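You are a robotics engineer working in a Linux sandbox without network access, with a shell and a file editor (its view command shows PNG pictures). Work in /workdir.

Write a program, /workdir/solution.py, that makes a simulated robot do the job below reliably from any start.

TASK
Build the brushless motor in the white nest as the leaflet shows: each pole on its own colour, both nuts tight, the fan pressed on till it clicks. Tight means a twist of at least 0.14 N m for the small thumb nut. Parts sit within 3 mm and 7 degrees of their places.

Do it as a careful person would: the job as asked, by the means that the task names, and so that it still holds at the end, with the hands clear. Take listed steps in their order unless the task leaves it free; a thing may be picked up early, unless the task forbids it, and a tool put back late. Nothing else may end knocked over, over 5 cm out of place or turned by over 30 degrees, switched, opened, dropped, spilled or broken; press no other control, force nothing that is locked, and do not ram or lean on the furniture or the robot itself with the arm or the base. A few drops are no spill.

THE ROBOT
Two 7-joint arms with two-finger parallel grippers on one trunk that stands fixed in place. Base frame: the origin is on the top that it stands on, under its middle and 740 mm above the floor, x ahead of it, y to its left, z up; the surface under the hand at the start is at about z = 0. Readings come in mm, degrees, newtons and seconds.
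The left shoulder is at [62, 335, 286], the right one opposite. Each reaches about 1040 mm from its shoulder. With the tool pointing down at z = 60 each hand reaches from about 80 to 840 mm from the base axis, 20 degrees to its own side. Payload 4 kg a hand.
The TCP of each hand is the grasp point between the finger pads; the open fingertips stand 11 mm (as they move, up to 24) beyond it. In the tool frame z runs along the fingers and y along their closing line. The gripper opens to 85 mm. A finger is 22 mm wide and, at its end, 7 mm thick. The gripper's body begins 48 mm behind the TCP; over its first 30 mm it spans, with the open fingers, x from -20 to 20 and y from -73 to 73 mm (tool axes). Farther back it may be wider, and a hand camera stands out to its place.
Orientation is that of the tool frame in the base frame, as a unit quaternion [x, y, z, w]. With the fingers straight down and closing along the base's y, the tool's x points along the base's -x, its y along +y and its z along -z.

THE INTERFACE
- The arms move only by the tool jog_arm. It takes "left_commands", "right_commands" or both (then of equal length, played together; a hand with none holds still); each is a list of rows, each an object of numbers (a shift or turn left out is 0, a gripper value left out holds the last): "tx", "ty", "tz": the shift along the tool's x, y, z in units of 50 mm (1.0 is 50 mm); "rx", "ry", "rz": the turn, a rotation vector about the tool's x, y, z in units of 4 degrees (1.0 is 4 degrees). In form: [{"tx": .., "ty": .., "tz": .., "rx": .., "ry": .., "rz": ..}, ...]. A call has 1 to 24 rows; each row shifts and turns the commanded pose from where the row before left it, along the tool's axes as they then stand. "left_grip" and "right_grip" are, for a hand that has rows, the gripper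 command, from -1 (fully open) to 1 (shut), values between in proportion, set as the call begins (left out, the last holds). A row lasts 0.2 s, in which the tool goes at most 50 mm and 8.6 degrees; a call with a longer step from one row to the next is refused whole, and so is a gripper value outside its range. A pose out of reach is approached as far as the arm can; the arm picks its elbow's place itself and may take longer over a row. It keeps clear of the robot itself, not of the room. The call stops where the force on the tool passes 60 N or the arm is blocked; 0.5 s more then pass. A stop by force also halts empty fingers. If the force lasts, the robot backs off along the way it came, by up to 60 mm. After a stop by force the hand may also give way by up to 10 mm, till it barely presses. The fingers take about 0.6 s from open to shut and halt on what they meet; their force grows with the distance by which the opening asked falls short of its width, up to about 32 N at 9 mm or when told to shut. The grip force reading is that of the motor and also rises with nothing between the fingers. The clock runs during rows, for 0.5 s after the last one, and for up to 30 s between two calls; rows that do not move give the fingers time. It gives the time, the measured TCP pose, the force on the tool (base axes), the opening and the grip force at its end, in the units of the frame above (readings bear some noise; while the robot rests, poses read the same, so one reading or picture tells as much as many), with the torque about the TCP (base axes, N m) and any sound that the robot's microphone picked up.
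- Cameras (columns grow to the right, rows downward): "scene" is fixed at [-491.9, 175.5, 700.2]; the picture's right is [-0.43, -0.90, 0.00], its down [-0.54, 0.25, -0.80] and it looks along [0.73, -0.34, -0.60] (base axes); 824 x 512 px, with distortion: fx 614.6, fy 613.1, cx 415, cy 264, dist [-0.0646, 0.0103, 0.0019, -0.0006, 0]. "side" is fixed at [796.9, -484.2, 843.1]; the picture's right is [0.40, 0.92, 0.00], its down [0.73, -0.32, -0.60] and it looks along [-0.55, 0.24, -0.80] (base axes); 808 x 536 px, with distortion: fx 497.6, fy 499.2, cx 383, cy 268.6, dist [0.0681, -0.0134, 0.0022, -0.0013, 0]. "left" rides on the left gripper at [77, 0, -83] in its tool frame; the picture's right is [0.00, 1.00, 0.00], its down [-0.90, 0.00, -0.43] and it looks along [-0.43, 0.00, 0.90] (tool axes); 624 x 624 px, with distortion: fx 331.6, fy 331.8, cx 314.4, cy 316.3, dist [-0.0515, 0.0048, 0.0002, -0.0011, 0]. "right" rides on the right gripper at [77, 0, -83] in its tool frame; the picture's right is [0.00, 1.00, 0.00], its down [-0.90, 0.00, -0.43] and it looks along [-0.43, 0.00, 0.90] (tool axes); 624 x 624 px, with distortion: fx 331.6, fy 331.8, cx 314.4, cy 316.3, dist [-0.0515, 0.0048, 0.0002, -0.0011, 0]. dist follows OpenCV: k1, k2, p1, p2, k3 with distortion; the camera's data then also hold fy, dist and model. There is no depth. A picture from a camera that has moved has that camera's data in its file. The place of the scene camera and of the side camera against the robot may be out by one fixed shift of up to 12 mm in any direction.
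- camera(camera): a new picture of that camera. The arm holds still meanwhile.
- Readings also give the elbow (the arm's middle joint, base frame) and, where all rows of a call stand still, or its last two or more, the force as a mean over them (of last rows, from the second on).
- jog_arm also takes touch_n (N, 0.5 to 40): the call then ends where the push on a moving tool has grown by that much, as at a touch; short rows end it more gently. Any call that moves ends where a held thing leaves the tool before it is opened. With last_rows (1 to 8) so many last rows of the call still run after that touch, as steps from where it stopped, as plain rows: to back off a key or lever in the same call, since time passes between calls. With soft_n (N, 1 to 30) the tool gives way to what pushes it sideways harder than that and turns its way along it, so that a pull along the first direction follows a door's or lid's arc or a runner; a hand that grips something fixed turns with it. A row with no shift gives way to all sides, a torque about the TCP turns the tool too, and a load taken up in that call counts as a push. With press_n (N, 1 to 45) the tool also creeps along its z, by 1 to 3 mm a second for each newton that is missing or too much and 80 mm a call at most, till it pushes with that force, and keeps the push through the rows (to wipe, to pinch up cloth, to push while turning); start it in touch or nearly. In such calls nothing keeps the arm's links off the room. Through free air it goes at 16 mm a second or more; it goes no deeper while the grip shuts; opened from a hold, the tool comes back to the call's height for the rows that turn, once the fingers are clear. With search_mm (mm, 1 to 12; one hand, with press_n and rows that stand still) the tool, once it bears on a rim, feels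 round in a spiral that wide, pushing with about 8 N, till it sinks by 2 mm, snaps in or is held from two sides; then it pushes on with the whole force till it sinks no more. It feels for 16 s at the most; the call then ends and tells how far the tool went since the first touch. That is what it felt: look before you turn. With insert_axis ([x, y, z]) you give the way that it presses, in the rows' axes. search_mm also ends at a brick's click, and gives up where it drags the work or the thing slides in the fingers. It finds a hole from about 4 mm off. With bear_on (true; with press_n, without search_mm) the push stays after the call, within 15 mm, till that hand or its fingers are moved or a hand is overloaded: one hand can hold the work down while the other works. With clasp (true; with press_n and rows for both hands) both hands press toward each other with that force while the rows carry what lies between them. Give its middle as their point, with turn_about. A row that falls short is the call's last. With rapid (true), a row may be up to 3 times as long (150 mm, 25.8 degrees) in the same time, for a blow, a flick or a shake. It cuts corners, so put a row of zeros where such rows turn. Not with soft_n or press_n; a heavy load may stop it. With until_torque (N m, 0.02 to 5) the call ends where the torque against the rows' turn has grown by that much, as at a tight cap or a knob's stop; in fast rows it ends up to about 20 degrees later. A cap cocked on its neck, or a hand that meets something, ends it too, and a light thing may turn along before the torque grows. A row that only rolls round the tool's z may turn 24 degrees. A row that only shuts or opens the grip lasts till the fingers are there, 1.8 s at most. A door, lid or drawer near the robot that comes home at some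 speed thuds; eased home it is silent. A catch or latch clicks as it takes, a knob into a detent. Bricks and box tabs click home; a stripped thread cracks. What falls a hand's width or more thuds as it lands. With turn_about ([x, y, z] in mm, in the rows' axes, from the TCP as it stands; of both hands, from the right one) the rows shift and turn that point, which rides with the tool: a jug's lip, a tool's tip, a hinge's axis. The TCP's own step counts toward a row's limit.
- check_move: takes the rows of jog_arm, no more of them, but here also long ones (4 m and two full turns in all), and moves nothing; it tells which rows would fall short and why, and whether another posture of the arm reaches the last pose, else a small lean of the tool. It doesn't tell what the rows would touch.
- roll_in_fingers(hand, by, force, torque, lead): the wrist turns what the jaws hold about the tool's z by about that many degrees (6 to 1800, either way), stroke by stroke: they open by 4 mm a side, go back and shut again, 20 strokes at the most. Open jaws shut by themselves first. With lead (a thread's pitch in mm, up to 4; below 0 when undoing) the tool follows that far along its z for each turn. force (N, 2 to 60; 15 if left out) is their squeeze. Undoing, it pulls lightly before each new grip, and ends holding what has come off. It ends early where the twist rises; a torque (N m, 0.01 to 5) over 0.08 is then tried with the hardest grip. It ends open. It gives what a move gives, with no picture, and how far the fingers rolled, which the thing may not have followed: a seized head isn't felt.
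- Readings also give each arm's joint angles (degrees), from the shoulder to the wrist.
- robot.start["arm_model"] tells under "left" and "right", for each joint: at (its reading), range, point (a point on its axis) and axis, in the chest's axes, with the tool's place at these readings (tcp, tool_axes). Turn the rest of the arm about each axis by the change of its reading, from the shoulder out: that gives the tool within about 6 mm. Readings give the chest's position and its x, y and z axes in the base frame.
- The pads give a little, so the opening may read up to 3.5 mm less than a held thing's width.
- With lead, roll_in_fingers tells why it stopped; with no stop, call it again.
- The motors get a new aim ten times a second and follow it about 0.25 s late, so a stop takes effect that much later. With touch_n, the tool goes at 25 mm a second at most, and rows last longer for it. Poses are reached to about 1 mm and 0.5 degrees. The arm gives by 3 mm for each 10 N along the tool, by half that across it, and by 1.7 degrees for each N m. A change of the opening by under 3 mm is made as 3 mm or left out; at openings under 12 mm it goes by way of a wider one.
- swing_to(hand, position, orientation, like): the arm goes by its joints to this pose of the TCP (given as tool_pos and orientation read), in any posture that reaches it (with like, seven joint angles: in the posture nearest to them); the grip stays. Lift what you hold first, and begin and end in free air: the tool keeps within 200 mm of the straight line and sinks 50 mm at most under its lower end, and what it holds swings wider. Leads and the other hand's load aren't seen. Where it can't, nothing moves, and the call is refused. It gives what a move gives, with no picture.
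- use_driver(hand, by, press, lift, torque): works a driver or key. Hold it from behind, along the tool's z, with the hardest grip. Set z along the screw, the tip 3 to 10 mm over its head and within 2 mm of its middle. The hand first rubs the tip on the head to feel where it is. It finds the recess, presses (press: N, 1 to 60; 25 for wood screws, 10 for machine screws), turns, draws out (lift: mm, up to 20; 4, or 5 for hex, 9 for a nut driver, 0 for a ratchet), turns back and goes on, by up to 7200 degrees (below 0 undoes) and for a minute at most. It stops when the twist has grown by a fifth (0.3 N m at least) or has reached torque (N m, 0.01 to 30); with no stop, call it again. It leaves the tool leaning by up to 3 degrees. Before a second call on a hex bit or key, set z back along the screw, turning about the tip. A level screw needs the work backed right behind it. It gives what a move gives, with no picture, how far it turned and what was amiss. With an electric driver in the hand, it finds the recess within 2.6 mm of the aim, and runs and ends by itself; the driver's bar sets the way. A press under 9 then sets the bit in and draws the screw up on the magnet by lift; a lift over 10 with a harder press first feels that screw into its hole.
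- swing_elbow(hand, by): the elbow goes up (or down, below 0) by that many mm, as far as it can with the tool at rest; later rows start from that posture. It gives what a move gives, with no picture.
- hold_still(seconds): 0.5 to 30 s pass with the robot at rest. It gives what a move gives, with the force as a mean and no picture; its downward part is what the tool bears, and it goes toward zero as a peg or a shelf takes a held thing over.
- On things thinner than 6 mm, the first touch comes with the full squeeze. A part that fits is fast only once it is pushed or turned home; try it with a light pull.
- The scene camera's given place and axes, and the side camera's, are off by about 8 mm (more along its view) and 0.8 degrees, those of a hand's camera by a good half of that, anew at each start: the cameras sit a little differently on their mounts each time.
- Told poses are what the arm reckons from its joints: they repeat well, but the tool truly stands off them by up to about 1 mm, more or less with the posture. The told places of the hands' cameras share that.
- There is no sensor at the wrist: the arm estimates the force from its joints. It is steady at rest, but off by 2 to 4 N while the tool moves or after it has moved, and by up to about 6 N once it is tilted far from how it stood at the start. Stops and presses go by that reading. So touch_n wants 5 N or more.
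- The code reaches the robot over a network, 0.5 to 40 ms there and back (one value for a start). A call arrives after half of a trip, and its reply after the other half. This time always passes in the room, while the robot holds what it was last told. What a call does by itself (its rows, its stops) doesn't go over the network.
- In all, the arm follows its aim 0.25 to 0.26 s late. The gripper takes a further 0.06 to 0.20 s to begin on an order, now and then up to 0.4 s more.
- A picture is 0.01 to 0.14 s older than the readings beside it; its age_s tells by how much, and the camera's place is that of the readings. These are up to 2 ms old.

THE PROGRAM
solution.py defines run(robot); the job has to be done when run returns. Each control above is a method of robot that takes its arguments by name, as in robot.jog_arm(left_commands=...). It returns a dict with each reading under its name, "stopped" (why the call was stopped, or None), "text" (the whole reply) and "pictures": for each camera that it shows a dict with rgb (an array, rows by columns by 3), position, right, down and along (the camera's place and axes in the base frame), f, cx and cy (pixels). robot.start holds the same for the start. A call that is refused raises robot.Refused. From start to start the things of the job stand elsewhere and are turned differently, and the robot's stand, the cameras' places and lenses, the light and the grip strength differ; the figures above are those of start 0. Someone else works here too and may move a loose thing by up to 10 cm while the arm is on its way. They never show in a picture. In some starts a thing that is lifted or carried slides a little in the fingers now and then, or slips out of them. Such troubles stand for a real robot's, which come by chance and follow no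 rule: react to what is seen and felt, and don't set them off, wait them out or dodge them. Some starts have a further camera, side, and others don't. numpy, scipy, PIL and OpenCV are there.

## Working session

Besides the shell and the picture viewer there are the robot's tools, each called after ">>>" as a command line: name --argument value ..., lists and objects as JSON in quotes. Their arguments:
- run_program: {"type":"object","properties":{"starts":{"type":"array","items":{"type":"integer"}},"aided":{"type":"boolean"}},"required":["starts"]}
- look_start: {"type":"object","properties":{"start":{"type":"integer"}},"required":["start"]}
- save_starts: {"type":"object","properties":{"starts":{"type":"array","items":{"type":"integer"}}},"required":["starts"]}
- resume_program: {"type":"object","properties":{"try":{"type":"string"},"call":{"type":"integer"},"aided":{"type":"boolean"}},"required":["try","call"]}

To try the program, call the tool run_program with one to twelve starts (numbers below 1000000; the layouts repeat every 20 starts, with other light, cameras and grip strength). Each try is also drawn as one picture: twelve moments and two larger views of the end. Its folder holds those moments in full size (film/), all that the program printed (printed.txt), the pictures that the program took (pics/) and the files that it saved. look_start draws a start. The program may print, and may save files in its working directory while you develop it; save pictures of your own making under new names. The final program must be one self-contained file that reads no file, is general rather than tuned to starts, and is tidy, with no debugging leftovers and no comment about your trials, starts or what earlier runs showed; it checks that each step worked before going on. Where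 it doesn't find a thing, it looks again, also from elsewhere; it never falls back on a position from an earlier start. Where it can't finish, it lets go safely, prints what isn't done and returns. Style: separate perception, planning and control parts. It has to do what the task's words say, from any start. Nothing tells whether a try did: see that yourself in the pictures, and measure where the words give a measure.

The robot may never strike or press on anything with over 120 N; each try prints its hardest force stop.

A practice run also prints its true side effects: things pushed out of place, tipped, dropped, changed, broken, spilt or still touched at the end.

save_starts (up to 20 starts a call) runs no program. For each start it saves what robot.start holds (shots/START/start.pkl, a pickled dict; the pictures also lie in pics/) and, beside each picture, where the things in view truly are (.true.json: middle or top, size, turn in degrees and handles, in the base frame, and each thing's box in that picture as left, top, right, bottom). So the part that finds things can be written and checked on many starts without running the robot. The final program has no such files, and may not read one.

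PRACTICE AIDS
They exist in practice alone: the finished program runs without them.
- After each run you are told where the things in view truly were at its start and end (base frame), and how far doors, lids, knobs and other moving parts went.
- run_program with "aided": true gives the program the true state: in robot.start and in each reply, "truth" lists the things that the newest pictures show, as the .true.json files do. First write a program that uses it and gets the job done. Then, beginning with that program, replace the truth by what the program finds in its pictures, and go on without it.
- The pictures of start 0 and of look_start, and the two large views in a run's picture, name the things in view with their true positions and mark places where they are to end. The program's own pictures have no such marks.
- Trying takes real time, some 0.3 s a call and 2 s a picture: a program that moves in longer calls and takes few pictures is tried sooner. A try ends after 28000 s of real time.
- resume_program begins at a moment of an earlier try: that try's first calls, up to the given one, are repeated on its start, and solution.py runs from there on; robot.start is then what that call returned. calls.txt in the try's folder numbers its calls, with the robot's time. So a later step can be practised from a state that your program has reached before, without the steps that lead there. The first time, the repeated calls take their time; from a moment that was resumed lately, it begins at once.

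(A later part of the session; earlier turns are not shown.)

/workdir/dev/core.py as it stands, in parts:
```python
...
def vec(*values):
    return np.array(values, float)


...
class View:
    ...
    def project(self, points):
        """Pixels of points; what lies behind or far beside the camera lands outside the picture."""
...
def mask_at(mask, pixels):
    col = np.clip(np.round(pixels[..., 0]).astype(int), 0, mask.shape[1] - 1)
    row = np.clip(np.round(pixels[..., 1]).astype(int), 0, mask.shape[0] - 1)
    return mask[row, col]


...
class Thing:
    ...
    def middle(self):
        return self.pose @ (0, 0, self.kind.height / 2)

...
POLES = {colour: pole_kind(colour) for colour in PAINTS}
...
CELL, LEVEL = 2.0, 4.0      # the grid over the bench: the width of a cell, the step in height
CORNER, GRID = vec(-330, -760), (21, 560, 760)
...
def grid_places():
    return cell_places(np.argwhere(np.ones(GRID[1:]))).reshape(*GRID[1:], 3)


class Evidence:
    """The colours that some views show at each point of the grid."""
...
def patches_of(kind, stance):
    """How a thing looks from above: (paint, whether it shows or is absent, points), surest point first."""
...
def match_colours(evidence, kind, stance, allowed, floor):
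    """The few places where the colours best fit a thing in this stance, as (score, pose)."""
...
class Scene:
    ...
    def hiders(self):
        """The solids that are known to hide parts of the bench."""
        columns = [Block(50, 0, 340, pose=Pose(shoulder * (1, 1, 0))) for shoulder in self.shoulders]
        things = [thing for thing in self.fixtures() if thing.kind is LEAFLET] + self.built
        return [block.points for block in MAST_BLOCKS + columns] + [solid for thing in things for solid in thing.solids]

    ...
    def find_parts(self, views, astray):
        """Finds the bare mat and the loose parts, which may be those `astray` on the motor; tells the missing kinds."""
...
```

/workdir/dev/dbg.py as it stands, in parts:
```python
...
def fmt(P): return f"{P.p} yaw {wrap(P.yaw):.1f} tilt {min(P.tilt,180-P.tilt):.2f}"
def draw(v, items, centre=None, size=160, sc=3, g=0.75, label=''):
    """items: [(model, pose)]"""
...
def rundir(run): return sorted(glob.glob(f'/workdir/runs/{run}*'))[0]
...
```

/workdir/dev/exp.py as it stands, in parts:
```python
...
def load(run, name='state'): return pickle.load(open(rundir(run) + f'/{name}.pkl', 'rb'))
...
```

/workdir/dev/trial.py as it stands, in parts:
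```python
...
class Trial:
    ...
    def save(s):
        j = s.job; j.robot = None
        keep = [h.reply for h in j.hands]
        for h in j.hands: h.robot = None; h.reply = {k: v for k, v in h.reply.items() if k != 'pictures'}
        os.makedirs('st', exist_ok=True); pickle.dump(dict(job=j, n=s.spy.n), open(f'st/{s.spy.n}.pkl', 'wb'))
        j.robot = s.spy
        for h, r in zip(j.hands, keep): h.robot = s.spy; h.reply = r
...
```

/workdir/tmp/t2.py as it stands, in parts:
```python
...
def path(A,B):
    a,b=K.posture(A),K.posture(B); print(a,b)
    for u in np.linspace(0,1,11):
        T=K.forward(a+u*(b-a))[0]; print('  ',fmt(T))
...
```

View /workdir/runs/038_start148/film.png

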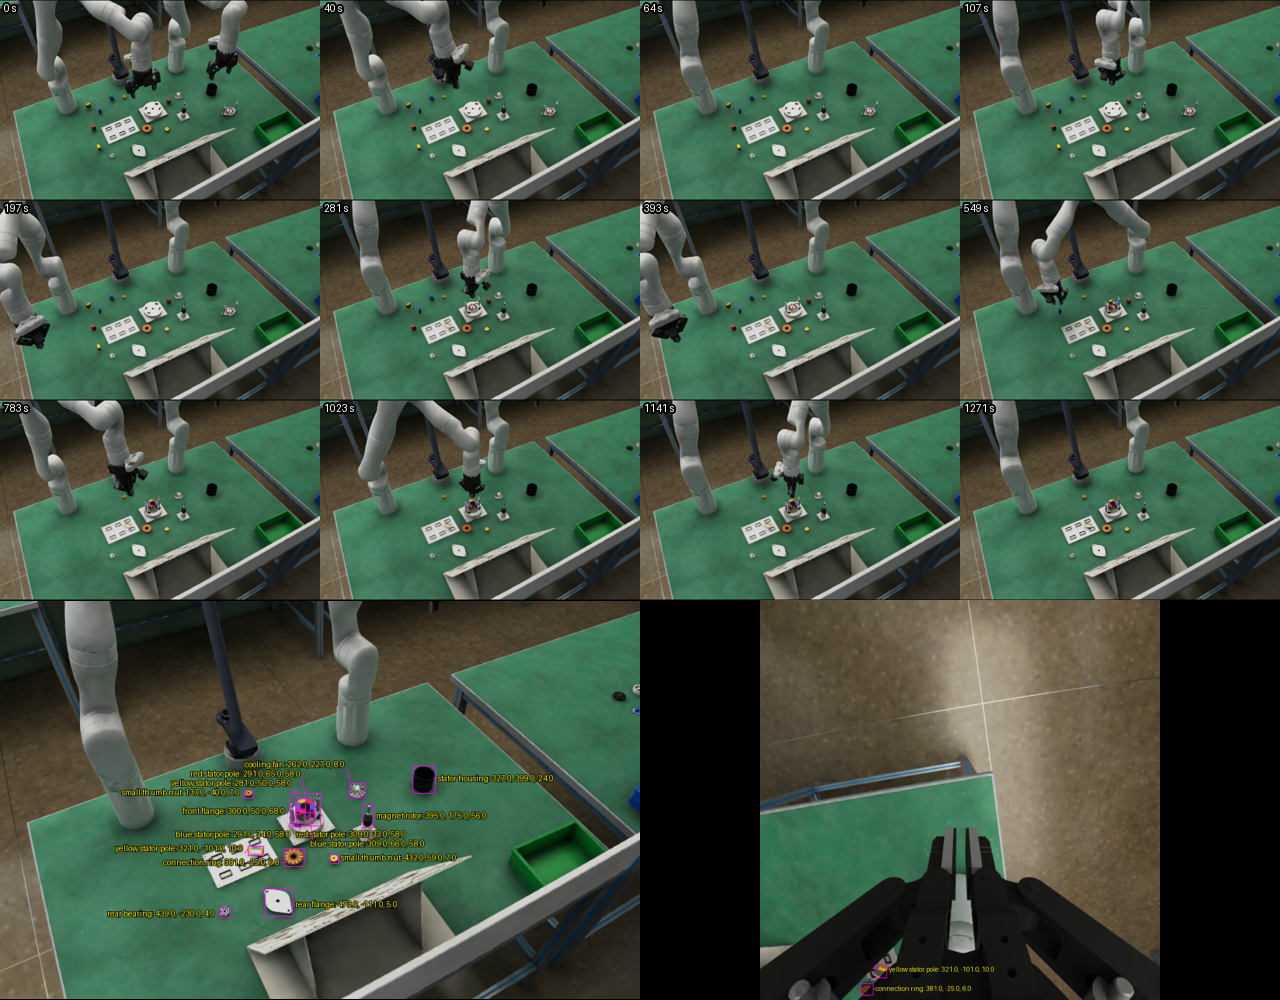

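```bash
cd /workdir && cat src/c_models.py
```

```text
# ======================================================================================
# Perception: what the parts look like. Each has its origin in the middle of its foot.
# ======================================================================================

NEST_TOP = 32.0
STUD_X = 36.0
POLE_RADIUS = 19.0          # from the motor's axis to the middle of a pole
PAINTS = {"red": RED, "yellow": YELLOW, "blue": BLUE}
ON_ITS_SIDE, UPSIDE_DOWN = rot(y=90), rot(x=180)


class Pinch:
    """Where on a part the fingers may close: the pads' middle, their line and the width.

    Fingers that come turned by `skew` turn the part into line as they close.
    """

    def __init__(self, centre, axis, width, skew=0.0):
        self.centre, self.axis, self.width, self.skew = vec(*centre), axis, width, skew


def all_round(z, width, x=0.0):
    return [Pinch((x, 0, z), heading(angle), width) for angle in range(0, 180, 15)]


class Kind:
    """A kind of thing: the outlines that it shows, its rough shape, and where to grip it.

    It is fitted by one of its `holds`; `others` serve to move it about. It looks the same
    when turned by `period`. Besides upright, it may come to rest as in `lying`. Where its
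    outlines are hidden once it is built in, `top` gives those that still show.
    """

    def __init__(self, name, model, blocks, holds=(), others=(), count=1, period=15, lying=(), top=None):
        self.name, self.model, self.blocks, self.count, self.period = name, model, blocks, count, period
        self.top = top or model
        self.holds, self.pinches = holds, [*holds, *others]
        self.points = np.concatenate([block.points for block in blocks])
        self.height = self.points[:, 2].max()
        self.stances = [self.resting(R) for R in (np.eye(3), *lying)]

    def resting(self, R):
        """The pose in which it rests on the level 0, turned by R, with its middle over the origin."""
        return Pose(R @ UP * (-self.height / 2, -self.height / 2, 0) - (self.points @ R.T)[:, 2].min() * UP, R)


class Thing:
    """A thing of some kind at some pose."""

    def __init__(self, kind, pose):
        self.kind, self.pose = kind, pose

    @property
    def blocks(self):
        return [block.at(self.pose) for block in self.kind.blocks]

    @property
    def points(self):
        return self.pose @ self.kind.points

    @property
    def solids(self):
        return [block.points for block in self.blocks]

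    @property
    def middle(self):
        return self.pose @ (0, 0, self.kind.height / 2)

    @property
    def bottom(self):
        return self.points[:, 2].min()

    @property
    def stands(self):
        return self.pose.tilt < 6

    def overlaps(self, other):
        """Whether the two would take up the same place on the bench."""
        hulls = [cv2.convexHull(thing.points[:, :2].astype(np.float32)) for thing in (self, other)]
        return cv2.intersectConvexConvex(*hulls)[0] > 0.25 * min(map(cv2.contourArea, hulls))


def near_side(points, eye):
    return np.sum(points * (eye - points) * (1, 1, 0), 1) > 0


def seen_from(low, high):
    """Picks the points from which the eye is so many degrees above the part's level."""
    def where(points, eye):
        elevation = np.degrees(np.arcsin((eye[2] - points[:, 2]) / norm(eye - points)))
        return (low <= elevation) & (elevation <= high)
    return where


ABOVE, BESIDE, BELOW = seen_from(30, 90), seen_from(-45, 40), seen_from(-90, -30)


def nest_kind():
    outlines, blocks = [], []
    section = ((0, 0), (5.9, 0), (5.9, 6), (2, 6), (0, 4.1))
    for x, y in itertools.product((1, -1), repeat=2):
        pose = upright((28.5 * x, 14.6 * y, NEST_TOP), bearing_of(heading(54.3) * (x, y, 0)))
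        outlines.append(Outline(pose @ [(out, end, z) for out, z in section for end in (-7.95, 7.95)], DARK))
        blocks.append(Block(0, 0, 6, 3, (3, 8), pose, BLACK))
    return Kind("nest", outlines, [*blocks, Block(47, 0, NEST_TOP, paint=GREY), Block(0, 0, 9, half=(59, 52), paint=GREY)],
                period=180)


def diamond(z0, z1):
    return np.r_[cylinder(28, z0, z1), cylinder(7, z0, z1, STUD_X), cylinder(7, z0, z1, -STUD_X)]


def diamond_blocks(height):
    return [Block(radius, 0, height, half=(half, 0), paint=GREY) for radius, half in ((28, 0), (18, 18), (7, STUD_X))]


def front_flange_kind():
    floor, rim = 8.2, 14.0

    def in_pocket(points, eye):
        return (np.abs(wrap(np.degrees(np.arctan2(points[:, 1], points[:, 0])), 60)) > 9) & ABOVE(points, eye)

    def mid_rib(points, eye):
        return (np.abs(norm(points[:, :2]) - 18) < 3.2) & ABOVE(points, eye)

    posts = [Block(radius, z0, z1, x, paint=paint) for x in (STUD_X, -STUD_X)
             for radius, z0, z1, paint in ((5, 8, 57, GREY), (3, 57, 73, 0))]
    hiders = [post.points for post in posts]
    outlines = [Outline(cylinder(12.8, floor, rim - 1), dull, in_pocket, hiders),
                Outline(circle(23.4, floor), vivid, lambda *seen: in_pocket(*seen) & ~near_side(*seen), hiders),
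                Outline(circle(23.7, rim), vivid, lambda *seen: in_pocket(*seen) & near_side(*seen), hiders)]
    for angle in range(0, 360, 60):
        rib = np.r_[box(12, 24, -1.0, 1.0, floor, rim - 1), box(12, 24, -0.4, 0.4, rim, rim)]
        outlines.append(Outline(rib @ rot(z=angle).T, dull, mid_rib, hiders))
    base, not_above = diamond(0, 8), seen_from(-90, 30)
    outlines += [Outline(solid, PALE, not_above, [base])
                 for solid in (cylinder(24.5, 8, rim), cylinder(3.1, 8, 57, STUD_X), cylinder(3.1, 8, 57, -STUD_X))]
    blocks = [Block(24, 8, 10, paint=RED | YELLOW | BLUE), Block(13, 8, rim), *diamond_blocks(8), *posts]
    return Kind("front flange", outlines, blocks, [Pinch((0, 0, 7.2), heading(90), 56)],
                all_round(48, 9.5, STUD_X) + all_round(48, 9.5, -STUD_X), period=180, lying=[rot(y=111) @ rot(z=90)])


def wedge(inner, outer, gap, z0, z1):
    """A piece of a pole, which fills a sixth of a ring; its x runs outwards."""
    end = np.radians(30) - np.arcsin(gap / outer)
    half = inner * np.tan(np.radians(30)) - gap / np.cos(np.radians(30))
    arc = [(outer * np.cos(a), outer * np.sin(a)) for a in np.linspace(-end, end, 9)]
    return prism(arc + [(inner, half), (inner, -half)], z0, z1) - (POLE_RADIUS, 0, 0)


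def pole_kind(colour):
    cap = wedge(13, 24.8, 0.35, 32, 36)
    foot = np.r_[wedge(13.5, 23.3, 1.4, 0, 6), wedge(13, 24.8, 0.35, 6, 7.6)]
    outlines = [Outline(cap, HUES[colour], lambda points, eye: near_side(points, eye) | (eye[2] > 32)),
                Outline(foot, HUES[colour], lambda points, eye: (near_side(points, eye) | (eye[2] < 7)) & (eye[2] < 1.2 * norm(eye[:2])))]
    blocks = [Block(4, z0, z1, half=(2, 8), paint=paint)
              for z0, z1, paint in ((32, 36, PAINTS[colour]), (0, 7, PAINTS[colour]), (7, 32, GREY | BLACK | COPPER))]
    others = [*(Pinch((0, 0, 22), heading(0), 12, skew) for skew in (0, 20, -20)),
              *(Pinch((2.6, 0, z), heading(90), 24) for z in (22, 15)),
              *(Pinch((x, 0, 18), UP, 36) for x in (2.5, -2.5))]
    return Kind(colour + " pole", outlines, blocks, [Pinch((0, 0, 32), heading(0), 12)], others,
                count=2, period=360, lying=[*(ON_ITS_SIDE @ rot(z=roll) for roll in (0, 180, 120, -120)), UPSIDE_DOWN],
                top=[Outline(cap, HUES[colour], lambda points, _: points[:, 2] > 35.9)])


def rotor_kind():
    magnet, sleeve, collar = cylinder(11.4, 33, 55.5), cylinder(7, 26, 33), cylinder(3.6, 56, 72.5)
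    outlines = [Outline(magnet, DARK, seen_from(40, 90)), Outline(magnet, NOT_GREEN, BESIDE, [sleeve, collar]),
                Outline(sleeve, brassy, BESIDE, [magnet]), Outline(collar, PALE, BESIDE, [magnet]),
                Outline(cylinder(2.45, 0, 28), PALE, BESIDE, [sleeve]), Outline(cylinder(2.45, 70, 100), PALE, BESIDE, [collar])]
    blocks = [Block(11.5, 33, 56, paint=BLACK), Block(7, 26, 33), Block(4.2, 56, 72.5), Block(3, 0, 26), Block(3, 72.5, 100)]
    return Kind("rotor", outlines, blocks, all_round(84, 6), lying=[ON_ITS_SIDE],
                top=[Outline(circle(4.5, 70), LIGHT, near_side),
                     Outline(cylinder(2.8, 72, 100), DARK, lambda points, _: abs(points[:, 2] - 86.5) < 11.5)])


def rear_flange_kind():
    outlines = [Outline(diamond(9, 9), PALE, ABOVE), Outline(diamond(0, 0), PALE, BELOW),
                Outline(circle(4.35, 9), DARK, ABOVE), Outline(circle(5.1, 4.5), DARK, BELOW), Outline(circle(12.3, 0), DARK, BELOW)]
    outlines += [Outline(circle(r, z, x), DARK, where) for x in (STUD_X, -STUD_X) for r, z, where in ((2.9, 9, ABOVE), (3.7, 0, BELOW))]
    return Kind("rear flange", outlines, diamond_blocks(9), [Pinch((0, 0, 7.5), heading(90), 56)],
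                [Pinch((0, 0, 4.5), heading(90 + angle), 56) for angle in (-25, 25)], period=180, lying=[UPSIDE_DOWN])


def nut_kind():
    head, boss = cylinder(9.7, 4.2, 12.8), cylinder(5.8, 0, 4.2)
    outlines = [Outline(head, brassy, behind=[boss]), Outline(boss, brassy, behind=[head]),
                Outline(circle(2.7, 13), DARK, ABOVE), Outline(circle(3.1, 1.8), DARK, BELOW),
                *(Outline(circle(6.1, z), measure, lambda *seen: BELOW(*seen) & near_side(*seen)) for z, measure in ((1, LIGHT), (4.5, DARK)))]
    return Kind("thumb nut", outlines, [Block(10, 4, 13, paint=YELLOW), Block(5.7, 0, 4, paint=YELLOW)], all_round(9.5, 20),
                count=2, lying=[ON_ITS_SIDE, UPSIDE_DOWN])


NEST = nest_kind()
FRONT_FLANGE = front_flange_kind()
POLES = {colour: pole_kind(colour) for colour in PAINTS}
ROTOR, REAR_FLANGE, NUT = rotor_kind(), rear_flange_kind(), nut_kind()
RING = Kind("connection ring", [Outline(cylinder(23.9, 3.8, 10.6), WARM), Outline(circle(7, 10.8), DARK, ABOVE), Outline(circle(13.6, 10.8), DARK, ABOVE),
                                Outline(circle(8.9, 0), DARK, BELOW), Outline(circle(11.2, 0), LIGHT, BELOW)],
            [Block(24, 4, 11.5, paint=COPPER), Block(11.5, 0, 4)], all_round(10, 48), period=30, lying=[UPSIDE_DOWN])
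HOUSING = Kind("housing", [Outline(cylinder(28, 0, 47.6), DARK)], [Block(28, 0, 48, paint=BLACK)], all_round(36, 56),
               all_round(24, 56), lying=[ON_ITS_SIDE])
BEARING = Kind("bearing", [Outline(circle(9.2, 7), DARK), Outline(circle(5.4, 7), LIGHT)],
               [Block(11, 0, 7, paint=GREY | BLACK)], all_round(7.2, 22))
FAN = Kind("fan", [Outline(cylinder(21.9, 0, 2), PALE, lambda *seen: near_side(*seen) | BELOW(*seen)),
                   Outline(circle(3.1, 1), DARK, BELOW)],
           [Block(22, 0, 8, paint=GREY), Block(21, 8, 15)], all_round(7.2, 44), lying=[UPSIDE_DOWN])
KINDS = [FRONT_FLANGE, *POLES.values(), ROTOR, RING, HOUSING, BEARING, REAR_FLANGE, NUT, FAN]

STAND_TOP = 6.0
STAND = Kind("stand", [Outline(box(-25, 25, -25, 25, 0, STAND_TOP), PALE), Outline(cylinder(11.4, 38, 61.5), DARK)],
             [Block(0, 0, STAND_TOP, half=(25, 25), paint=GREY), Block(14, 0, 34)], period=90)
TRAY = Kind("tray", [Outline(box(-82.5, 82.5, -54.5, 54.5, 0, 4), PALE)], [Block(0, 0, 4, half=(82.5, 54.5), paint=GREY)], period=180)
SLOPE = Pose(R=rot(y=-60))
LEAFLET = Kind("leaflet", [Outline(SLOPE @ box(0, 306, -210, 210, 0, 0), PALE)], [Block(0, -120, 0, 153, (153, 210), SLOPE)])
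MAST_BLOCKS = [Block(46, 0, 46, -7), Block(36, 46, 92, -3), Block(8, 90, 117, -28, (73, 15)), Block(33, 88, 123, -78),
               Block(20, 0, 700, pose=Pose((0, 0, 100), rot(y=-14.5)))]
```

```bash
cd /workdir && cat > tmp/w1.py <<'E'
import sys; sys.path.insert(0,'/workdir/dev')
from trial import *
d=rundir('038_start148'); S=pickle.load(open(d+'/shots.pkl','rb'))['shots']
print(sorted(int(os.path.basename(f)[:-4]) for f in glob.glob(d+'/st/*')))
vs=[v for v in S if 312<v.n<360]
c=vec(321,-101,10)
ims=[]
for v in vs:
    if mask_at(v.clear, v.project(c[None])).any():
        ims.append(draw(v,[],c,70,4,label=f'{v.n} {v.side}'))
print([t for t in vs[-1].truth if 'yellow' in t['name']][:3])
save(ims,4)
E
python3 tmp/w1.py
```

```text
[70, 95, 108, 153, 180, 214, 258, 285, 312, 359, 404, 451, 497, 542]
[{'name': 'yellow stator pole', 'centre': [281.0, 50.0, 58.0], 'size': [12.0, 24.0, 36.0], 'yaw': 179.0, 'tilt': 0, 'foot_top_z': [40.0, 76.0]}, {'name': 'yellow stator pole', 'centre': [321.0, -101.0, 10.0], 'size': [12.0, 24.0, 36.0], 'yaw': -126.0, 'tilt': 90, 'foot_top_z': [4.0, 16.0]}]
```

View /workdir/tmp/a.png

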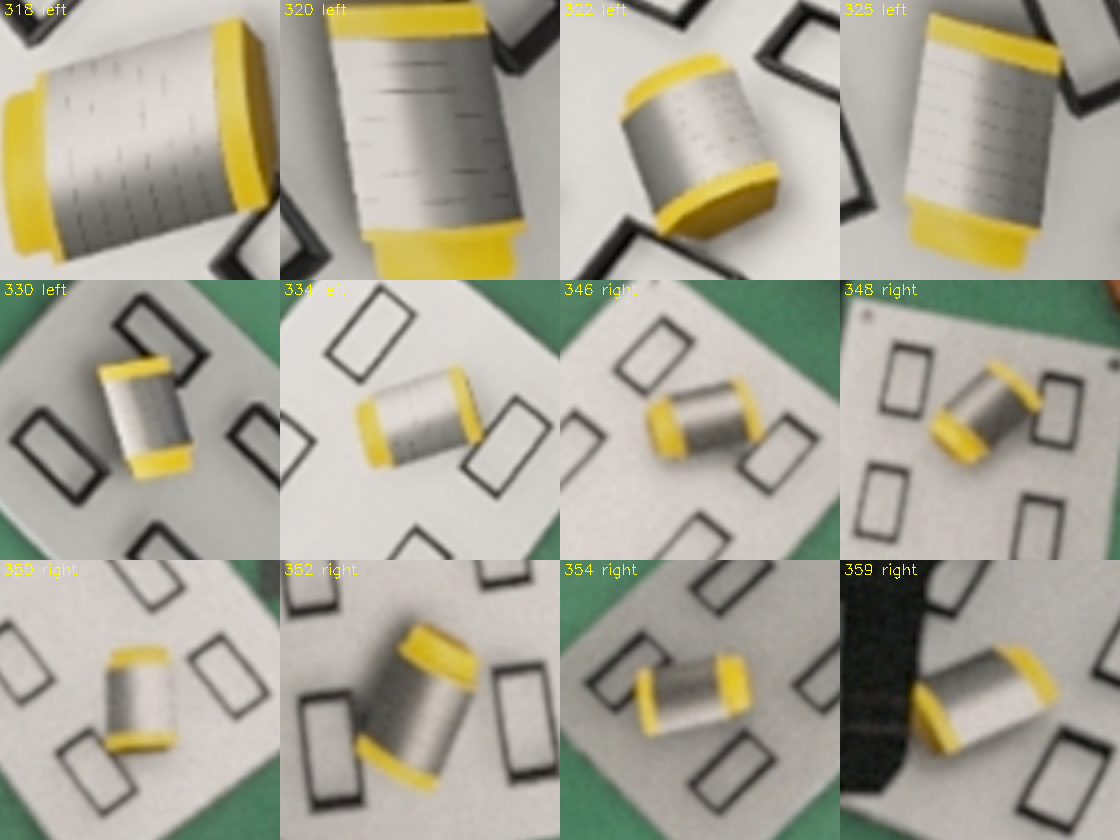

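```bash
cd /workdir && cat > tmp/w2.py <<'E'
import sys; sys.path.insert(0,'/workdir/dev')
from trial import *
d=rundir('038_start148'); S=pickle.load(open(d+'/shots.pkl','rb'))['shots']
job=pickle.load(open(d+'/st/312.pkl','rb'))['job']; sc=job.scene
vs=[v for v in S if 326<v.n<360]
print('tray', sc.tray and fmt(sc.tray))
ev=Evidence(vs, sc.hiders())
floor = np.round(sc.floor(grid_places()) / LEVEL).astype(int)
k=POLES['yellow']
for st in k.stances[:2]:
    print([(p,s,len(x)) for p,s,x in patches_of(k,st)])
    print([(round(s,2),p.p.round()) for s,p in match_colours(ev,k,st,np.pad(np.ones(np.subtract(GRID[1:], 120), bool), 60),floor)])
t=time.time(); print([k.name for k in sc.find_parts(vs,[])], time.time()-t)
for t in sc.loose: print(t.kind.name,t.middle.round(),round(t.pose.tilt))
E
python3 tmp/w2.py; cat src/b_vision.py
```

```text
tray [ 319.89 -142.19    0.  ] yaw 89.5 tilt 0.00
[(64, True, 28), (64, False, 33)]
[(np.float64(0.61), array([-82.,  14.,   0.])), (np.float64(0.6), array([ 128., -640.,    0.])), (np.float64(0.59), array([-176.,  582.,    0.])), (np.float64(0.58), array([-94., -10.,   0.])), (np.float64(0.56), array([-106.,  632.,    0.]))]
[(64, True, 21), (64, False, 33), (44, True, 35), (44, False, 34)]
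[(np.float64(0.5), array([ 465., -613.,    6.])), (np.float64(0.48), array([ 338., -102.,    6.])), (np.float64(0.46), array([320., -83.,   6.])), (np.float64(0.45), array([ 462., -604.,    6.])), (np.float64(0.45), array([-197., -544.,    6.]))]
['yellow pole'] 30.32867431640625
rear flange [ 473. -112.    5.] 0
housing [327. 399.  24.] 0
bearing [ 439. -229.    4.] 0
fan [262. 227.   8.] 0
thumb nut [432.  58.   7.] 0
rotor [395. 175.  56.] 0
connection ring [381. -26.   8.] 0
thumb nut [136. -42.   7.] 0
# ======================================================================================
# Perception: cameras and the fitting of outlines
# ======================================================================================

CAMERA_PLACE = vec(77, 0, -83)
GREEN, DEEP_GREEN, BLACK, GREY, RED, COPPER, YELLOW, BLUE = (1 << bit for bit in range(8))


def fingertip(opening):
    """How far the fingertips stand beyond the TCP at this opening."""
    return float(np.interp(opening, (0, 12, 21, 32, 43, 54, 64, 75, 85),
                           (23.8, 24.1, 24.0, 23.2, 22.0, 20.2, 17.9, 14.6, 10.8)))


def finger_solids(opening):
    """Convex pieces that cover the gripper as its own camera sees it, in the tool frame."""
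    tip, half = fingertip(opening), opening / 2
    solids = [box(-22, 22, -45, 45, -100, -46)]
    for side in (np.diag([1.0, 1, 1]), np.diag([1.0, -1, 1])):
        pad = np.r_[box(-11, 11, half, half + 7, tip - 39, tip - 3.5), box(-7, 7, half, half + 7, tip, tip)]
        bone = box(-8, 8, half + 6, half + 14, tip - 39, tip - 6)
        links = np.r_[box(-16, 16, half + 4, half + 33, tip - 58, tip - 39), box(-20, 20, 5, 76, -75, -60)]
        solids += [pad @ side, bone @ side, links @ side]
    return solids


class Mount:
    """How a hand camera sits on its tool: as told, and as it truly does."""

    def __init__(self, told):
        self.told = told
        self.true = told


class View:
    """A picture from a hand camera, with the tool pose and the opening it was taken at."""

    def __init__(self, picture, mount, tool, opening):
        self.rgb = np.asarray(picture["rgb"])
        self.mount, self.tool, self.opening = mount, tool, opening
        self.lens = np.array([[picture["f"], 0, picture["cx"]],
                              [0, picture.get("fy", picture["f"]), picture["cy"]], [0, 0, 1]], float)
        self.dist = np.array(picture.get("dist", np.zeros(5)), float)
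        self._clear = None

    @property
    def camera(self):
        return self.tool @ self.mount.true

    def project(self, points):
        """Pixels of points; what lies behind or far beside the camera lands outside the picture."""
        c = self.camera.inv @ points
        depth = np.maximum(c[..., 2], np.hypot(c[..., 0], c[..., 1]) / 3 + 1e-6)
        x, y = c[..., 0] / depth, c[..., 1] / depth
        k1, k2, p1, p2, k3 = self.dist
        r2 = np.minimum(x * x + y * y, 2.5)
        gain = 1 + r2 * (k1 + r2 * (k2 + r2 * k3))
        x, y = (x * gain + 2 * p1 * x * y + p2 * (r2 + 2 * x * x),
                y * gain + p1 * (r2 + 2 * y * y) + 2 * p2 * x * y)
        return np.stack([self.lens[0, 0] * x + self.lens[0, 2], self.lens[1, 1] * y + self.lens[1, 2]], -1)

    def covered_by(self, solids, margin):
        """The mask of the pixels within `margin` of the given convex solids."""
        mask = np.zeros(self.rgb.shape[:2], np.uint8)
        for solid in solids:
            hull = cv2.convexHull(np.round(16 * self.project(solid)).astype(np.int32))
            cv2.fillConvexPoly(mask, hull, 1, shift=4)
        return cv2.dilate(mask, disc(margin)) > 0

    @property
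    def clear(self):
        """The mask of the pixels that the gripper does not hide."""
        if self._clear is None or self._clear[0] is not self.mount.true:
            margin = 14 if self.mount.true is self.mount.told else 3
            mask = ~self.covered_by([self.tool @ s for s in finger_solids(self.opening)], margin)
            mask[:3], mask[-3:], mask[:, :3], mask[:, -3:] = False, False, False, False
            self._clear = (self.mount.true, mask)
        return self._clear[1]

    def shows(self, points):
        return bool(np.all(mask_at(self.clear, self.project(points))))

    def paints(self):
        """The class of each pixel's colour."""
        hue, vividness, value = cv2.split(cv2.cvtColor(self.rgb.astype(np.float32) / 255, cv2.COLOR_RGB2HSV))
        green = np.where(vividness < 0.7, GREEN, DEEP_GREEN)
        return np.select([value < 0.21, vividness < 0.27, hue < 13, hue < 36, hue < 90, hue < 187, hue < 290],
                         [BLACK, GREY, RED, COPPER, YELLOW, green, BLUE], RED).astype(np.uint8)

    def colours(self, pixels, method=cv2.INTER_LINEAR):
        """The colours at a two-dimensional array of pixels."""
        pixels = pixels.astype(np.float32)
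        return cv2.remap(self.rgb.astype(np.float32), pixels[..., 0], pixels[..., 1], method)


def camera_pose(picture):
    return Pose(picture["position"], squared_up(np.c_[picture["right"], picture["down"], picture["along"]]))


def disc(radius):
    return cv2.getStructuringElement(cv2.MORPH_ELLIPSE, (2 * radius + 1, 2 * radius + 1))


def mask_at(mask, pixels):
    col = np.clip(np.round(pixels[..., 0]).astype(int), 0, mask.shape[1] - 1)
    row = np.clip(np.round(pixels[..., 1]).astype(int), 0, mask.shape[0] - 1)
    return mask[row, col]


def tone(*weights):
    """A measure of colour that is a weighted sum of red, green and blue."""
    return lambda rgb: rgb @ np.array(weights, np.float32)


LIGHT, DARK = tone(1 / 3, 1 / 3, 1 / 3), tone(-1 / 3, -1 / 3, -1 / 3)
PALE, NOT_GREEN, WARM = tone(0.7, -0.2, 0.3), tone(0.7, -1.2, 0.5), tone(0.8, -0.8, 0)
HUES = {"red": tone(0.7, -0.5, -0.2), "yellow": tone(0.5, 0.2, -0.7), "blue": tone(-0.3, -0.5, 0.8)}


def brassy(rgb):
    return 200 * (rgb[..., 0] - rgb[..., 2]) / (np.abs(rgb[..., 0] + rgb[..., 2]) + 20)


def vivid(rgb):
    return rgb.max(-1) - rgb.min(-1)


def dull(rgb):
    return -vivid(rgb)


class Outline:
    """The outline of a convex solid, inside which `measure` is higher than around it.

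    `where` picks the stretches to use, from their points and the eye in the part's frame;
    `behind` lists solids of the same part that may hide them.
    """

    def __init__(self, solid, measure, where=None, behind=()):
        self.solid, self.measure, self.where, self.behind = solid, measure, where, list(behind)

    def samples(self, view, pose, step):
        """Points along the outline in the part's frame, and its outward normals in the picture."""
        pixels = view.project(pose @ self.solid)
        first = cv2.convexHull(pixels.astype(np.float32), returnPoints=False)[:, 0]
        second = np.roll(first, -1)
        sides = pixels[second] - pixels[first]
        lengths = np.maximum(norm(sides), 1e-6)
        ends = np.r_[0, np.cumsum(lengths)]
        along = np.arange(step / 2, ends[-1], step)
        k = np.searchsorted(ends, along, "right") - 1
        share = ((along - ends[k]) / lengths[k])[:, None]
        eye = pose.inv @ view.camera.p
        a, b = self.solid[first[k]], self.solid[second[k]]
        near, far = norm(a - eye)[:, None], norm(b - eye)[:, None]
        points = a + (b - a) * share * near / (share * near + (1 - share) * far)
        normals = np.c_[sides[k, 1], -sides[k, 0]] / lengths[k, None]
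        if np.sum((pixels[first[k]] - pixels.mean(0)) * normals) < 0:
            normals = -normals
        keep = np.ones(len(points), bool) if self.where is None else self.where(points, eye)
        if self.behind and keep.any():
            hidden = view.covered_by([pose @ s for s in self.behind], 1)
            keep &= ~mask_at(hidden, view.project(pose @ points))
        return points[keep], normals[keep]


def find_edges(view, pixels, normals, reach, measure):
    """How far along each normal the measure drops most steeply, and whether it clearly does."""
    steps = np.arange(-reach - 1.5, reach + 1.51, 0.5)
    profile = measure(view.colours(pixels[:, None] + steps[None, :, None] * normals[:, None], cv2.INTER_CUBIC))
    drop = profile[:, :-4] + profile[:, 1:-3] - profile[:, 3:-1] - profile[:, 4:]
    steps = steps[2:-2]
    rows = np.arange(len(drop))
    k = np.argmax(drop[:, 1:-1] * np.exp(-0.5 * (steps[1:-1] / reach) ** 2), 1) + 1
    for _ in range(2):
        k = np.clip(k + (drop[rows, k + 1] > drop[rows, k]) - (drop[rows, k - 1] > drop[rows, k]), 1, len(steps) - 2)
    before, peak, after = drop[rows, k - 1], drop[rows, k], drop[rows, k + 1]
    offsets = steps[k] + 0.25 * (before - after) / np.minimum(before - 2 * peak + after, -1e-3)
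    return offsets, (peak > 14) & (peak >= before) & (peak >= after)


def match_outlines(model, pose, view, reach, hiders, step):
    """Model points with their normals, the edges found for them, and how many were sought."""
    usable = view.clear & ~view.covered_by(hiders, 2) if len(hiders) else view.clear
    found, sought = [(np.zeros((0, 3)), np.zeros((0, 2)), np.zeros((0, 2)))], 0
    for outline in model:
        points, normals = outline.samples(view, pose, step)
        pixels = view.project(pose @ points)
        keep = mask_at(usable, pixels)
        if keep.any():
            points, normals, pixels = points[keep], normals[keep], pixels[keep]
            offsets, good = find_edges(view, pixels, normals, reach, outline.measure)
            found.append((points[good], normals[good], (pixels + offsets[:, None] * normals)[good]))
            sought += len(points)
    return *(np.concatenate(column) for column in zip(*found)), sought


class Fit:
    """A fitted pose, the share of the model's outlines seen there, and their length in pixels."""

    def __init__(self, pose, score, length):
        self.pose, self.score, self.length = pose, score, length


def fit_pose(model, pose, views, freedom=(10, 10, 0, 0, 0, 20), reaches=(6, 4, 2.5, 2), pivot=(0, 0, 0),
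             axes=None, hiders=(), mount_freedom=(0,) * 6, step=1.5):
    """Moves a model till its outlines lie on the edges in the views.

    `freedom` tells how far the pose may be off along and about `axes` (the base's if left
    out), turning about `pivot` in the part's frame; `mount_freedom` does so for the camera.
    """
    axes = np.eye(3) if axes is None else axes
    spread = vec(*freedom, *mount_freedom)
    free = spread > 0
    prior = np.diag(1 / spread[free] ** 2)
    moved, score, length = np.zeros(12), 0.0, 0.0
    for reach in reaches:
        centre = pose @ pivot
        slopes, errors, sought = [], [], 0
        for view in views:
            points, normals, edges, count = match_outlines(model, pose, view, reach, hiders, step)
            points = pose @ points
            pixels = view.project(points)
            g = np.stack([np.sum((view.project(points + 0.01 * e) - pixels) * normals, 1) / 0.01
                          for e in np.eye(3)], 1)
            slopes.append(np.c_[g @ axes, np.radians(np.cross(points - centre, g)) @ axes, -g @ view.tool.R,
                                -np.radians(np.cross(points - view.camera.p, g)) @ view.tool.R])
            errors.append(np.sum((pixels - edges) * normals, 1))
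            sought += count
        slope, error = np.concatenate(slopes)[:, free], np.concatenate(errors)
        if len(error) < 8:
            return Fit(pose, 0.0, sought * step)
        change = np.zeros(free.sum())
        for scale in np.maximum(reach * vec(1, 0.6, 0.4, 0.3, 0.2, 0.2), 0.5):
            weight = (1 + ((error + slope @ change) / scale) ** 2) ** -1.5
            change = -np.linalg.solve(slope.T @ (weight[:, None] * slope) + prior,
                                      slope.T @ (weight * error) + prior @ moved[free])
        score, length = float(np.sum(np.abs(error + slope @ change) < 0.9) / sought), sought * step
        delta = np.zeros(12)
        delta[free] = change
        moved += delta
        pose = pose.turned(rot(*(axes @ delta[3:6])), centre).shifted(axes @ delta[:3])
        if free[6:].any():
            mount = views[0].mount
            mount.true = Pose(mount.true.p + delta[6:9], rot(*delta[9:]) @ mount.true.R)
    return Fit(pose, score, length)
```

```bash
cd /workdir && ls runs | tr '\n' ' '; echo; grep -H "left the tool" runs/*/moves.txt | cut -c1-130; echo; grep -H "Trouble" runs/03[2-8]*/log.txt | grep -v 148 | cut -c1-130
```

```text
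002_start3 003_start14 004_start14 005_start14 006_start14 007_start14 008_start14 009_start14 010_start14 011_start14 012_start14 013_start14 014_start34 015_start34 016_start34 017_start26 017_start6 018_start6 019_start6 020_start26 020_start46 021_start26 022_start26 022_start46 023_start46 024_start46 025_start46 026_start46 027_start46 028_start60 028_start61 028_start62 028_start63 028_start64 028_start65 028_start66 028_start67 028_start68 028_start69 029_start70 029_start71 029_start72 029_start73 029_start74 029_start75 029_start76 029_start77 029_start78 029_start79 030_start81 030_start84 031_start86 031_start88 032_start102 032_start103 033_start103 034_start105 034_start111 034_start113 034_start116 034_start122 034_start123 035_start140 035_start146 035_start147 035_start149 035_start152 035_start157 036_start149 037_start149 038_start148 038_start150 038_start154 038_start155 038_start158 038_start159 
runs/019_start6/moves.txt:44 swing_to right  at [307.3 155.2  64.2] F [1.6 0.3 0.2] w 9.2 t 101.2 stopped (right hand): the held t
runs/030_start81/moves.txt:221 swing r  at [ 422.  -127.6   64.3] F [ 0.8 -1.2 -2.2] w 0.0 t 350.8 stopped (right hand): the held 
runs/031_start86/moves.txt:255 swing l  at [388.6 334.6 159.2] F [-0.8 -1.  -0.7] w 42.5 t 517.7 stopped (left hand): the held thi
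runs/031_start86/moves.txt:304 swing r  at [175.2  25.6 211. ] F [-0.7  1.9 -0.1] w 0.0 t 609.9 stopped (right hand): the held thi
runs/034_start105/moves.txt:455 jog_a l  at [250.8 149.1 117.5] F [-1.4  0.2 -0.3] w 9.6 t 782.0 stopped in row 1 (left hand): the
runs/034_start122/moves.txt:202 swing r  at [358.1 -75.4 141.4] F [ 1.3 -2.  -0.2] w 0.0 t 361.6 stopped (right hand): the held th
runs/035_start146/moves.txt:253 jog_a l  at [395.3 174.7 142.8] F [-0.1  0.7 -0.3] w 0.0 t 470.6 stopped in row 2 (left hand): the
runs/038_start148/moves.txt:108 swing l  at [306.8   2.7 181.6] F [-0.3  1.6 -0.5] w 0.0 t 251.2 stopped (left hand): the held thi
runs/038_start150/moves.txt:83 swing r  at [384.1 164.2 151.5] F [1.1 0.4 1.2] w 41.9 t 211.8 stopped (right hand): the held thing

runs/032_start102/log.txt:PRINT 238 Trouble: a yellow pole is not in its seat
runs/032_start102/log.txt:PRINT 289 Trouble: it found no way there; nothing moved
runs/032_start102/log.txt:PRINT 354 Trouble: no clear way was found
runs/032_start102/log.txt:PRINT 356 Trouble: no clear way was found
runs/032_start102/log.txt:PRINT 440 Trouble: no yellow pole was found that a hand can take
runs/032_start102/log.txt:PRINT 487 Trouble: no yellow pole was found that a hand can take
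runs/032_start102/log.txt:PRINT 534 Trouble: no yellow pole was found that a hand can take
runs/032_start102/log.txt:PRINT 579 Trouble: no yellow pole was found that a hand can take
runs/032_start102/log.txt:PRINT 626 Trouble: no yellow pole was found that a hand can take
runs/032_start102/log.txt:PRINT 671 Trouble: no yellow pole was found that a hand can take
runs/032_start103/log.txt:PRINT 393 Trouble: the rear flange is not where it was
runs/032_start103/log.txt:PRINT 520 Trouble: the fingers did not close on the thumb nut
runs/032_start103/log.txt:PRINT 580 Trouble: the fingers did not close on the thumb nut
runs/032_start103/log.txt:PRINT 638 Trouble: the fingers did not close on the thumb nut
runs/032_start103/log.txt:PRINT 698 Trouble: the fingers did not close on the thumb nut
runs/032_start103/log.txt:PRINT 757 Trouble: the fingers did not close on the thumb nut
runs/032_start103/log.txt:PRINT 815 Trouble: the fingers did not close on the thumb nut
runs/034_start105/log.txt:PRINT 82 Trouble: no clear way was found
runs/034_start105/log.txt:PRINT 84 Trouble: no clear way was found
runs/034_start105/log.txt:PRINT 588 Trouble: the fan is not where it was
runs/034_start111/log.txt:PRINT 313 Trouble: the connection ring is not where it was
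runs/034_start111/log.txt:PRINT 562 Trouble: the thumb nut would not come into a good grip
runs/034_start111/log.txt:PRINT 622 Trouble: the thumb nut would not come into a good grip
runs/034_start111/log.txt:PRINT 680 Trouble: the thumb nut would not come into a good grip
runs/034_start111/log.txt:PRINT 740 Trouble: the thumb nut would not come into a good grip
runs/034_start111/log.txt:PRINT 799 Trouble: the thumb nut would not come into a good grip
runs/034_start111/log.txt:PRINT 857 Trouble: the thumb nut would not come into a good grip
runs/034_start113/log.txt:PRINT 151 Trouble: no clear way was found
runs/034_start113/log.txt:PRINT 220 Trouble: the fingers did not close on the red pole
runs/034_start113/log.txt:PRINT 390 Trouble: no clear way was found
runs/034_start113/log.txt:PRINT 553 Trouble: no housing was found that a hand can take
runs/034_start116/log.txt:PRINT 474 Trouble: the rear flange would not come into a good grip
runs/034_start116/log.txt:PRINT 675 Trouble: the fan is not where it was
runs/034_start122/log.txt:PRINT 202 Trouble: the yellow pole slipped out of the fingers
runs/034_start122/log.txt:PRINT 528 Trouble: the rear flange does not go into its seat
runs/035_start140/log.txt:PRINT 388 Trouble: the rear flange is not where it was
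runs/035_start146/log.txt:PRINT 253 Trouble: the rotor slipped out of the fingers
runs/035_start146/log.txt:PRINT 301 Trouble: the rotor is not where it was
runs/035_start146/log.txt:PRINT 351 Trouble: the rotor is not where it was
runs/035_start149/log.txt:PRINT 269 Trouble: a yellow pole is not in its seat
runs/035_start149/log.txt:PRINT 317 Trouble: no yellow pole was found that a hand can take
runs/035_start149/log.txt:PRINT 368 Trouble: no yellow pole was found that a hand can take
runs/035_start149/log.txt:PRINT 416 Trouble: no yellow pole was found that a hand can take
runs/035_start149/log.txt:PRINT 467 Trouble: no yellow pole was found that a hand can take
runs/035_start149/log.txt:PRINT 517 Trouble: no yellow pole was found that a hand can take
runs/038_start150/log.txt:PRINT 83 Trouble: the front flange slipped out of the fingers
runs/038_start155/log.txt:PRINT 323 Trouble: the fingers did not close on the bearing
runs/038_start158/log.txt:PRINT 443 Trouble: the rear flange is not where it was
runs/038_start159/log.txt:PRINT 396 Trouble: the thumb nut is not where it was
```

```bash
cd /workdir && cat src/e_control.py && sed -n 95,162p src/a_base.py
```

```text
# ======================================================================================
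# Control: one hand's moves
# ======================================================================================

class Trouble(Exception):
    """A step did not go as planned; the job looks again and goes on from what it finds."""


class NoWay(Trouble):
    """No clear way leads to a pose."""


class Hand:
    """Moves one arm and its gripper, and keeps its latest readings."""

    def __init__(self, robot, side):
        self.robot, self.side = robot, side
        self.arm = Kinematics(robot.start, side)
        self.mount = Mount(self.arm.tool.inv @ camera_pose(robot.start["pictures"][side]))
        self.load = None            # the held thing, with its pose in the tool frame
        self.width = 0.0            # the opening at which it was gripped
        self.nest = None            # where this arm's readings and camera put the nest
        self.sounds = ""            # what was heard during its moves
        self.aim = None
        self.read(robot.start)

    def read(self, reply):
        self.reply = reply
        self.pose = Pose(reply[self.side + "_tool_pos"],
                         Rotation.from_quat(reply[self.side + "_orientation"]).as_matrix())
        self.force = np.array(reply[self.side + "_wrist_force"], float)
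        self.opening = float(reply[self.side + "_gripper_width"])
        self.joints = np.array(reply[self.side + "_joint angles"], float)
        self.sounds += str(reply.get("heard") or "")
        if reply["stopped"] or self.aim is None or norm(self.aim.p - self.pose.p) > 2:
            self.aim = self.pose
        if self.load is not None and self.opening < max(self.width - 5, 1.5):
            name, self.load = self.load.kind.name, None
            raise Trouble(f"the {name} slipped out of the fingers")
        return not reply["stopped"]

    def look(self):
        return View(self.robot.camera(camera=self.side)["pictures"][self.side], self.mount, self.pose, self.opening)

    def swing(self, goal, joints, halvings=2):
        """Goes to a pose by the joints, in halves if the robot finds no way; tells whether it got there."""
        try:
            reply = self.robot.swing_to(hand=self.side, position=goal.p.tolist(), like=joints.tolist(),
                                        orientation=Rotation.from_matrix(goal.R).as_quat().tolist())
        except self.robot.Refused as refusal:
            if not halvings:
                raise NoWay(refusal) from refusal
            middle = (self.joints + joints) / 2
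            return self.swing(self.arm.forward(middle)[0], middle, halvings - 1) and self.swing(goal, joints, halvings - 1)
        self.aim = goal
        return self.read(reply)

    def jog(self, rows, grip=None, **options):
        if grip is not None:
            options[self.side + "_grip"] = grip
        return self.read(self.robot.jog_arm(**{self.side + "_commands": rows}, **options))

    def move(self, goal, step=30.0, **options):
        """Goes straight to a pose; tells whether it got there without a stop."""
        start = self.aim
        turn = rotvec(start.R.T @ goal.R)
        count = int(min(24, max(1, np.ceil(norm(goal.p - start.p) / step), np.ceil(norm(turn) / 6))))
        rows = []
        for k in range(count):
            shift = (goal.p - start.p) @ start.R @ rot(*(turn * k / count)) / count
            rows.append(dict(zip(("tx", "ty", "tz", "rx", "ry", "rz"), np.r_[shift / 50, turn / count / 4].tolist())))
        self.aim = goal
        return self.jog(rows, **options)

    def feel_down(self, depth, force=6.0, step=1.5):
        """Goes down by at most `depth`; tells whether something was touched on the way."""
        return not self.move(self.aim.raised(-depth), step, touch_n=force)

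    def home_in(self, goal):
        """Comes down on a pose in short steps, taking out what the arm is off sideways."""
        bias = np.zeros(3)
        for height in (3.0, 1.5, 0.0):
            self.move(goal.raised(height).shifted(bias))
            bias += 0.4 * (goal.p - self.pose.p) * (1, 1, 0)

    def reach_down(self, goal):
        """Brings the open fingers down round something."""
        if not self.move(goal.raised(3), 10, touch_n=8):
            raise Trouble("the fingers met something on their way down")
        self.home_in(goal)
        if norm(self.pose.p - goal.p) > 2.5:
            self.arm.shunned.append(self.joints)
            raise NoWay("the arm fell short")

    def push_to(self, goal, force, rest):
        """Pushes straight down on a pose till it bears `force` more than `rest`; tells how far it sank."""
        line, start = self.aim, self.pose
        for _ in range(40):
            missing = force - (self.force[2] - rest)
            if missing < 1 or self.pose.p[2] < goal.p[2] - 3:
                break
            line = line.raised(-np.clip(0.3 * missing, 1, 3.5))
            aim = line.shifted((goal.p - self.pose.p) * (0.5, 0.5, 0))
            if not self.move(aim):
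                break
            self.aim = aim          # the arm gives under the load, but its aim stays
        self.move(self.pose)
        return start.p[2] - self.pose.p[2]

    def set_opening(self, opening):
        self.jog([{}], grip=float(np.clip(1 - opening / 42.5, -1, 1)))

    def close_on(self, width):
        """Grips with full force; tells whether the fingers met something of that width."""
        self.set_opening(max(width - 14, 0))
        self.width = self.opening
        return max(width - 4.5, 1.5) < self.opening < width + 2.5

    def roll(self, **options):
        """Turns what is between the fingers and leaves them open; tells why it stopped."""
        self.load = self.aim = None
        self.read(self.robot.roll_in_fingers(hand=self.side, **options))
        return self.reply["stopped"] or ""

    def release(self, extra):
        """Eases off and opens the fingers by so much."""
        self.move(self.pose.raised(0.5))
        self.load = None
        self.set_opening(self.opening + extra)

    def travel(self, scene, goal):
        """Goes to a pose by a way that is clear of all known things."""
        load = np.zeros((0, 3)) if self.load is None else self.load.points
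        sweeper = Sweeper(self.arm, scene.obstacles(self.arm), self.opening, load)
        legs = plan_way(sweeper, self.pose, self.joints, goal)
        try:
            if legs is None:
                raise NoWay("no clear way was found")
            if not all(self.follow(*leg) for leg in legs):
                raise Trouble("the arm was stopped on its way")
        except NoWay:
            self.arm.shunned += filter(self.arm.can_use, [self.arm.posture(goal)])
            raise

    def follow(self, pose, joints):
        """Goes one leg of a way; tells whether it got to its end."""
        if joints is None:
            return self.move(pose)
        return all(self.swing(*part) for part in split_swing(self.arm, self.joints, pose, joints))



def upright(p, yaw=0.0):
    return Pose(p, rot(z=yaw))


def pointing_down(p, yaw, pitch=0.0):
    """A tool pose. The hand camera looks towards `yaw`; a positive pitch lifts the camera."""
    return Pose(p, rot(z=yaw) @ rot(y=pitch) @ np.diag([-1.0, 1.0, -1.0]))


def circle(r, z, x=0.0, n=48):
    a = np.arange(n) * 2 * np.pi / n
    return np.c_[x + r * np.cos(a), r * np.sin(a), np.full(n, float(z))]


def cylinder(r, z0, z1, x=0.0, n=48):
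    return np.r_[circle(r, z0, x, n), circle(r, z1, x, n)]


def prism(outline, z0, z1):
    return np.array([(x, y, z) for z in (z0, z1) for x, y in outline], float)


def box(x0, x1, y0, y1, z0, z1):
    return prism(list(itertools.product((x0, x1), (y0, y1))), z0, z1)


def loft(*sections, step=8.0):
    """Points on the skin of a body whose sections are rectangles (z, x0, x1, y0, y1)."""
    points = []
    for first, last in itertools.pairwise(sections):
        for z, x0, x1, y0, y1 in np.linspace(first, last, int(abs(last[0] - first[0]) / step) + 2):
            xs, ys = (np.linspace(a, b, int((b - a) / step) + 2) for a, b in ((x0, x1), (y0, y1)))
            points += [(x, y, z) for x in xs for y in ys if x in (x0, x1) or y in (y0, y1) or z == sections[0][0]]
    return np.array(points)


class Block:
    """A box with rounded upright edges; with neither length nor width it is a cylinder.

    `paint` tells the colours that it shows, where they can be relied on.
    """

    def __init__(self, radius, z0, z1, x=0.0, half=(0, 0), pose=Pose(), paint=0):
        self.radius, self.z0, self.z1, self.half, self.paint = radius, z0, z1, vec(*half), paint
        self.pose = pose @ Pose((x, 0, 0))

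    def at(self, pose):
        return Block(self.radius, self.z0, self.z1, 0.0, self.half, pose @ self.pose, self.paint)

    def distance(self, points):
        q = (points - self.pose.p) @ self.pose.R
        beside = np.abs(q[..., :2]) - self.half
        beside = norm(np.maximum(beside, 0)) + np.minimum(beside.max(-1), 0) - self.radius
        above = np.maximum(self.z0 - q[..., 2], q[..., 2] - self.z1)
        return np.hypot(np.maximum(beside, 0), np.maximum(above, 0)) + np.minimum(np.maximum(beside, above), 0)

    @property
    def points(self):
        ring = circle(1.0, 0, n=16) @ rot(z=11.25).T
        ring = self.radius * ring[:, :2] + np.sign(ring[:, :2]) * self.half
        return self.pose @ np.array([(x, y, z) for z in np.linspace(self.z0, self.z1, 4) for x, y in ring])


def distance_to(blocks, points):
    return np.min([block.distance(points) for block in blocks], 0)
```

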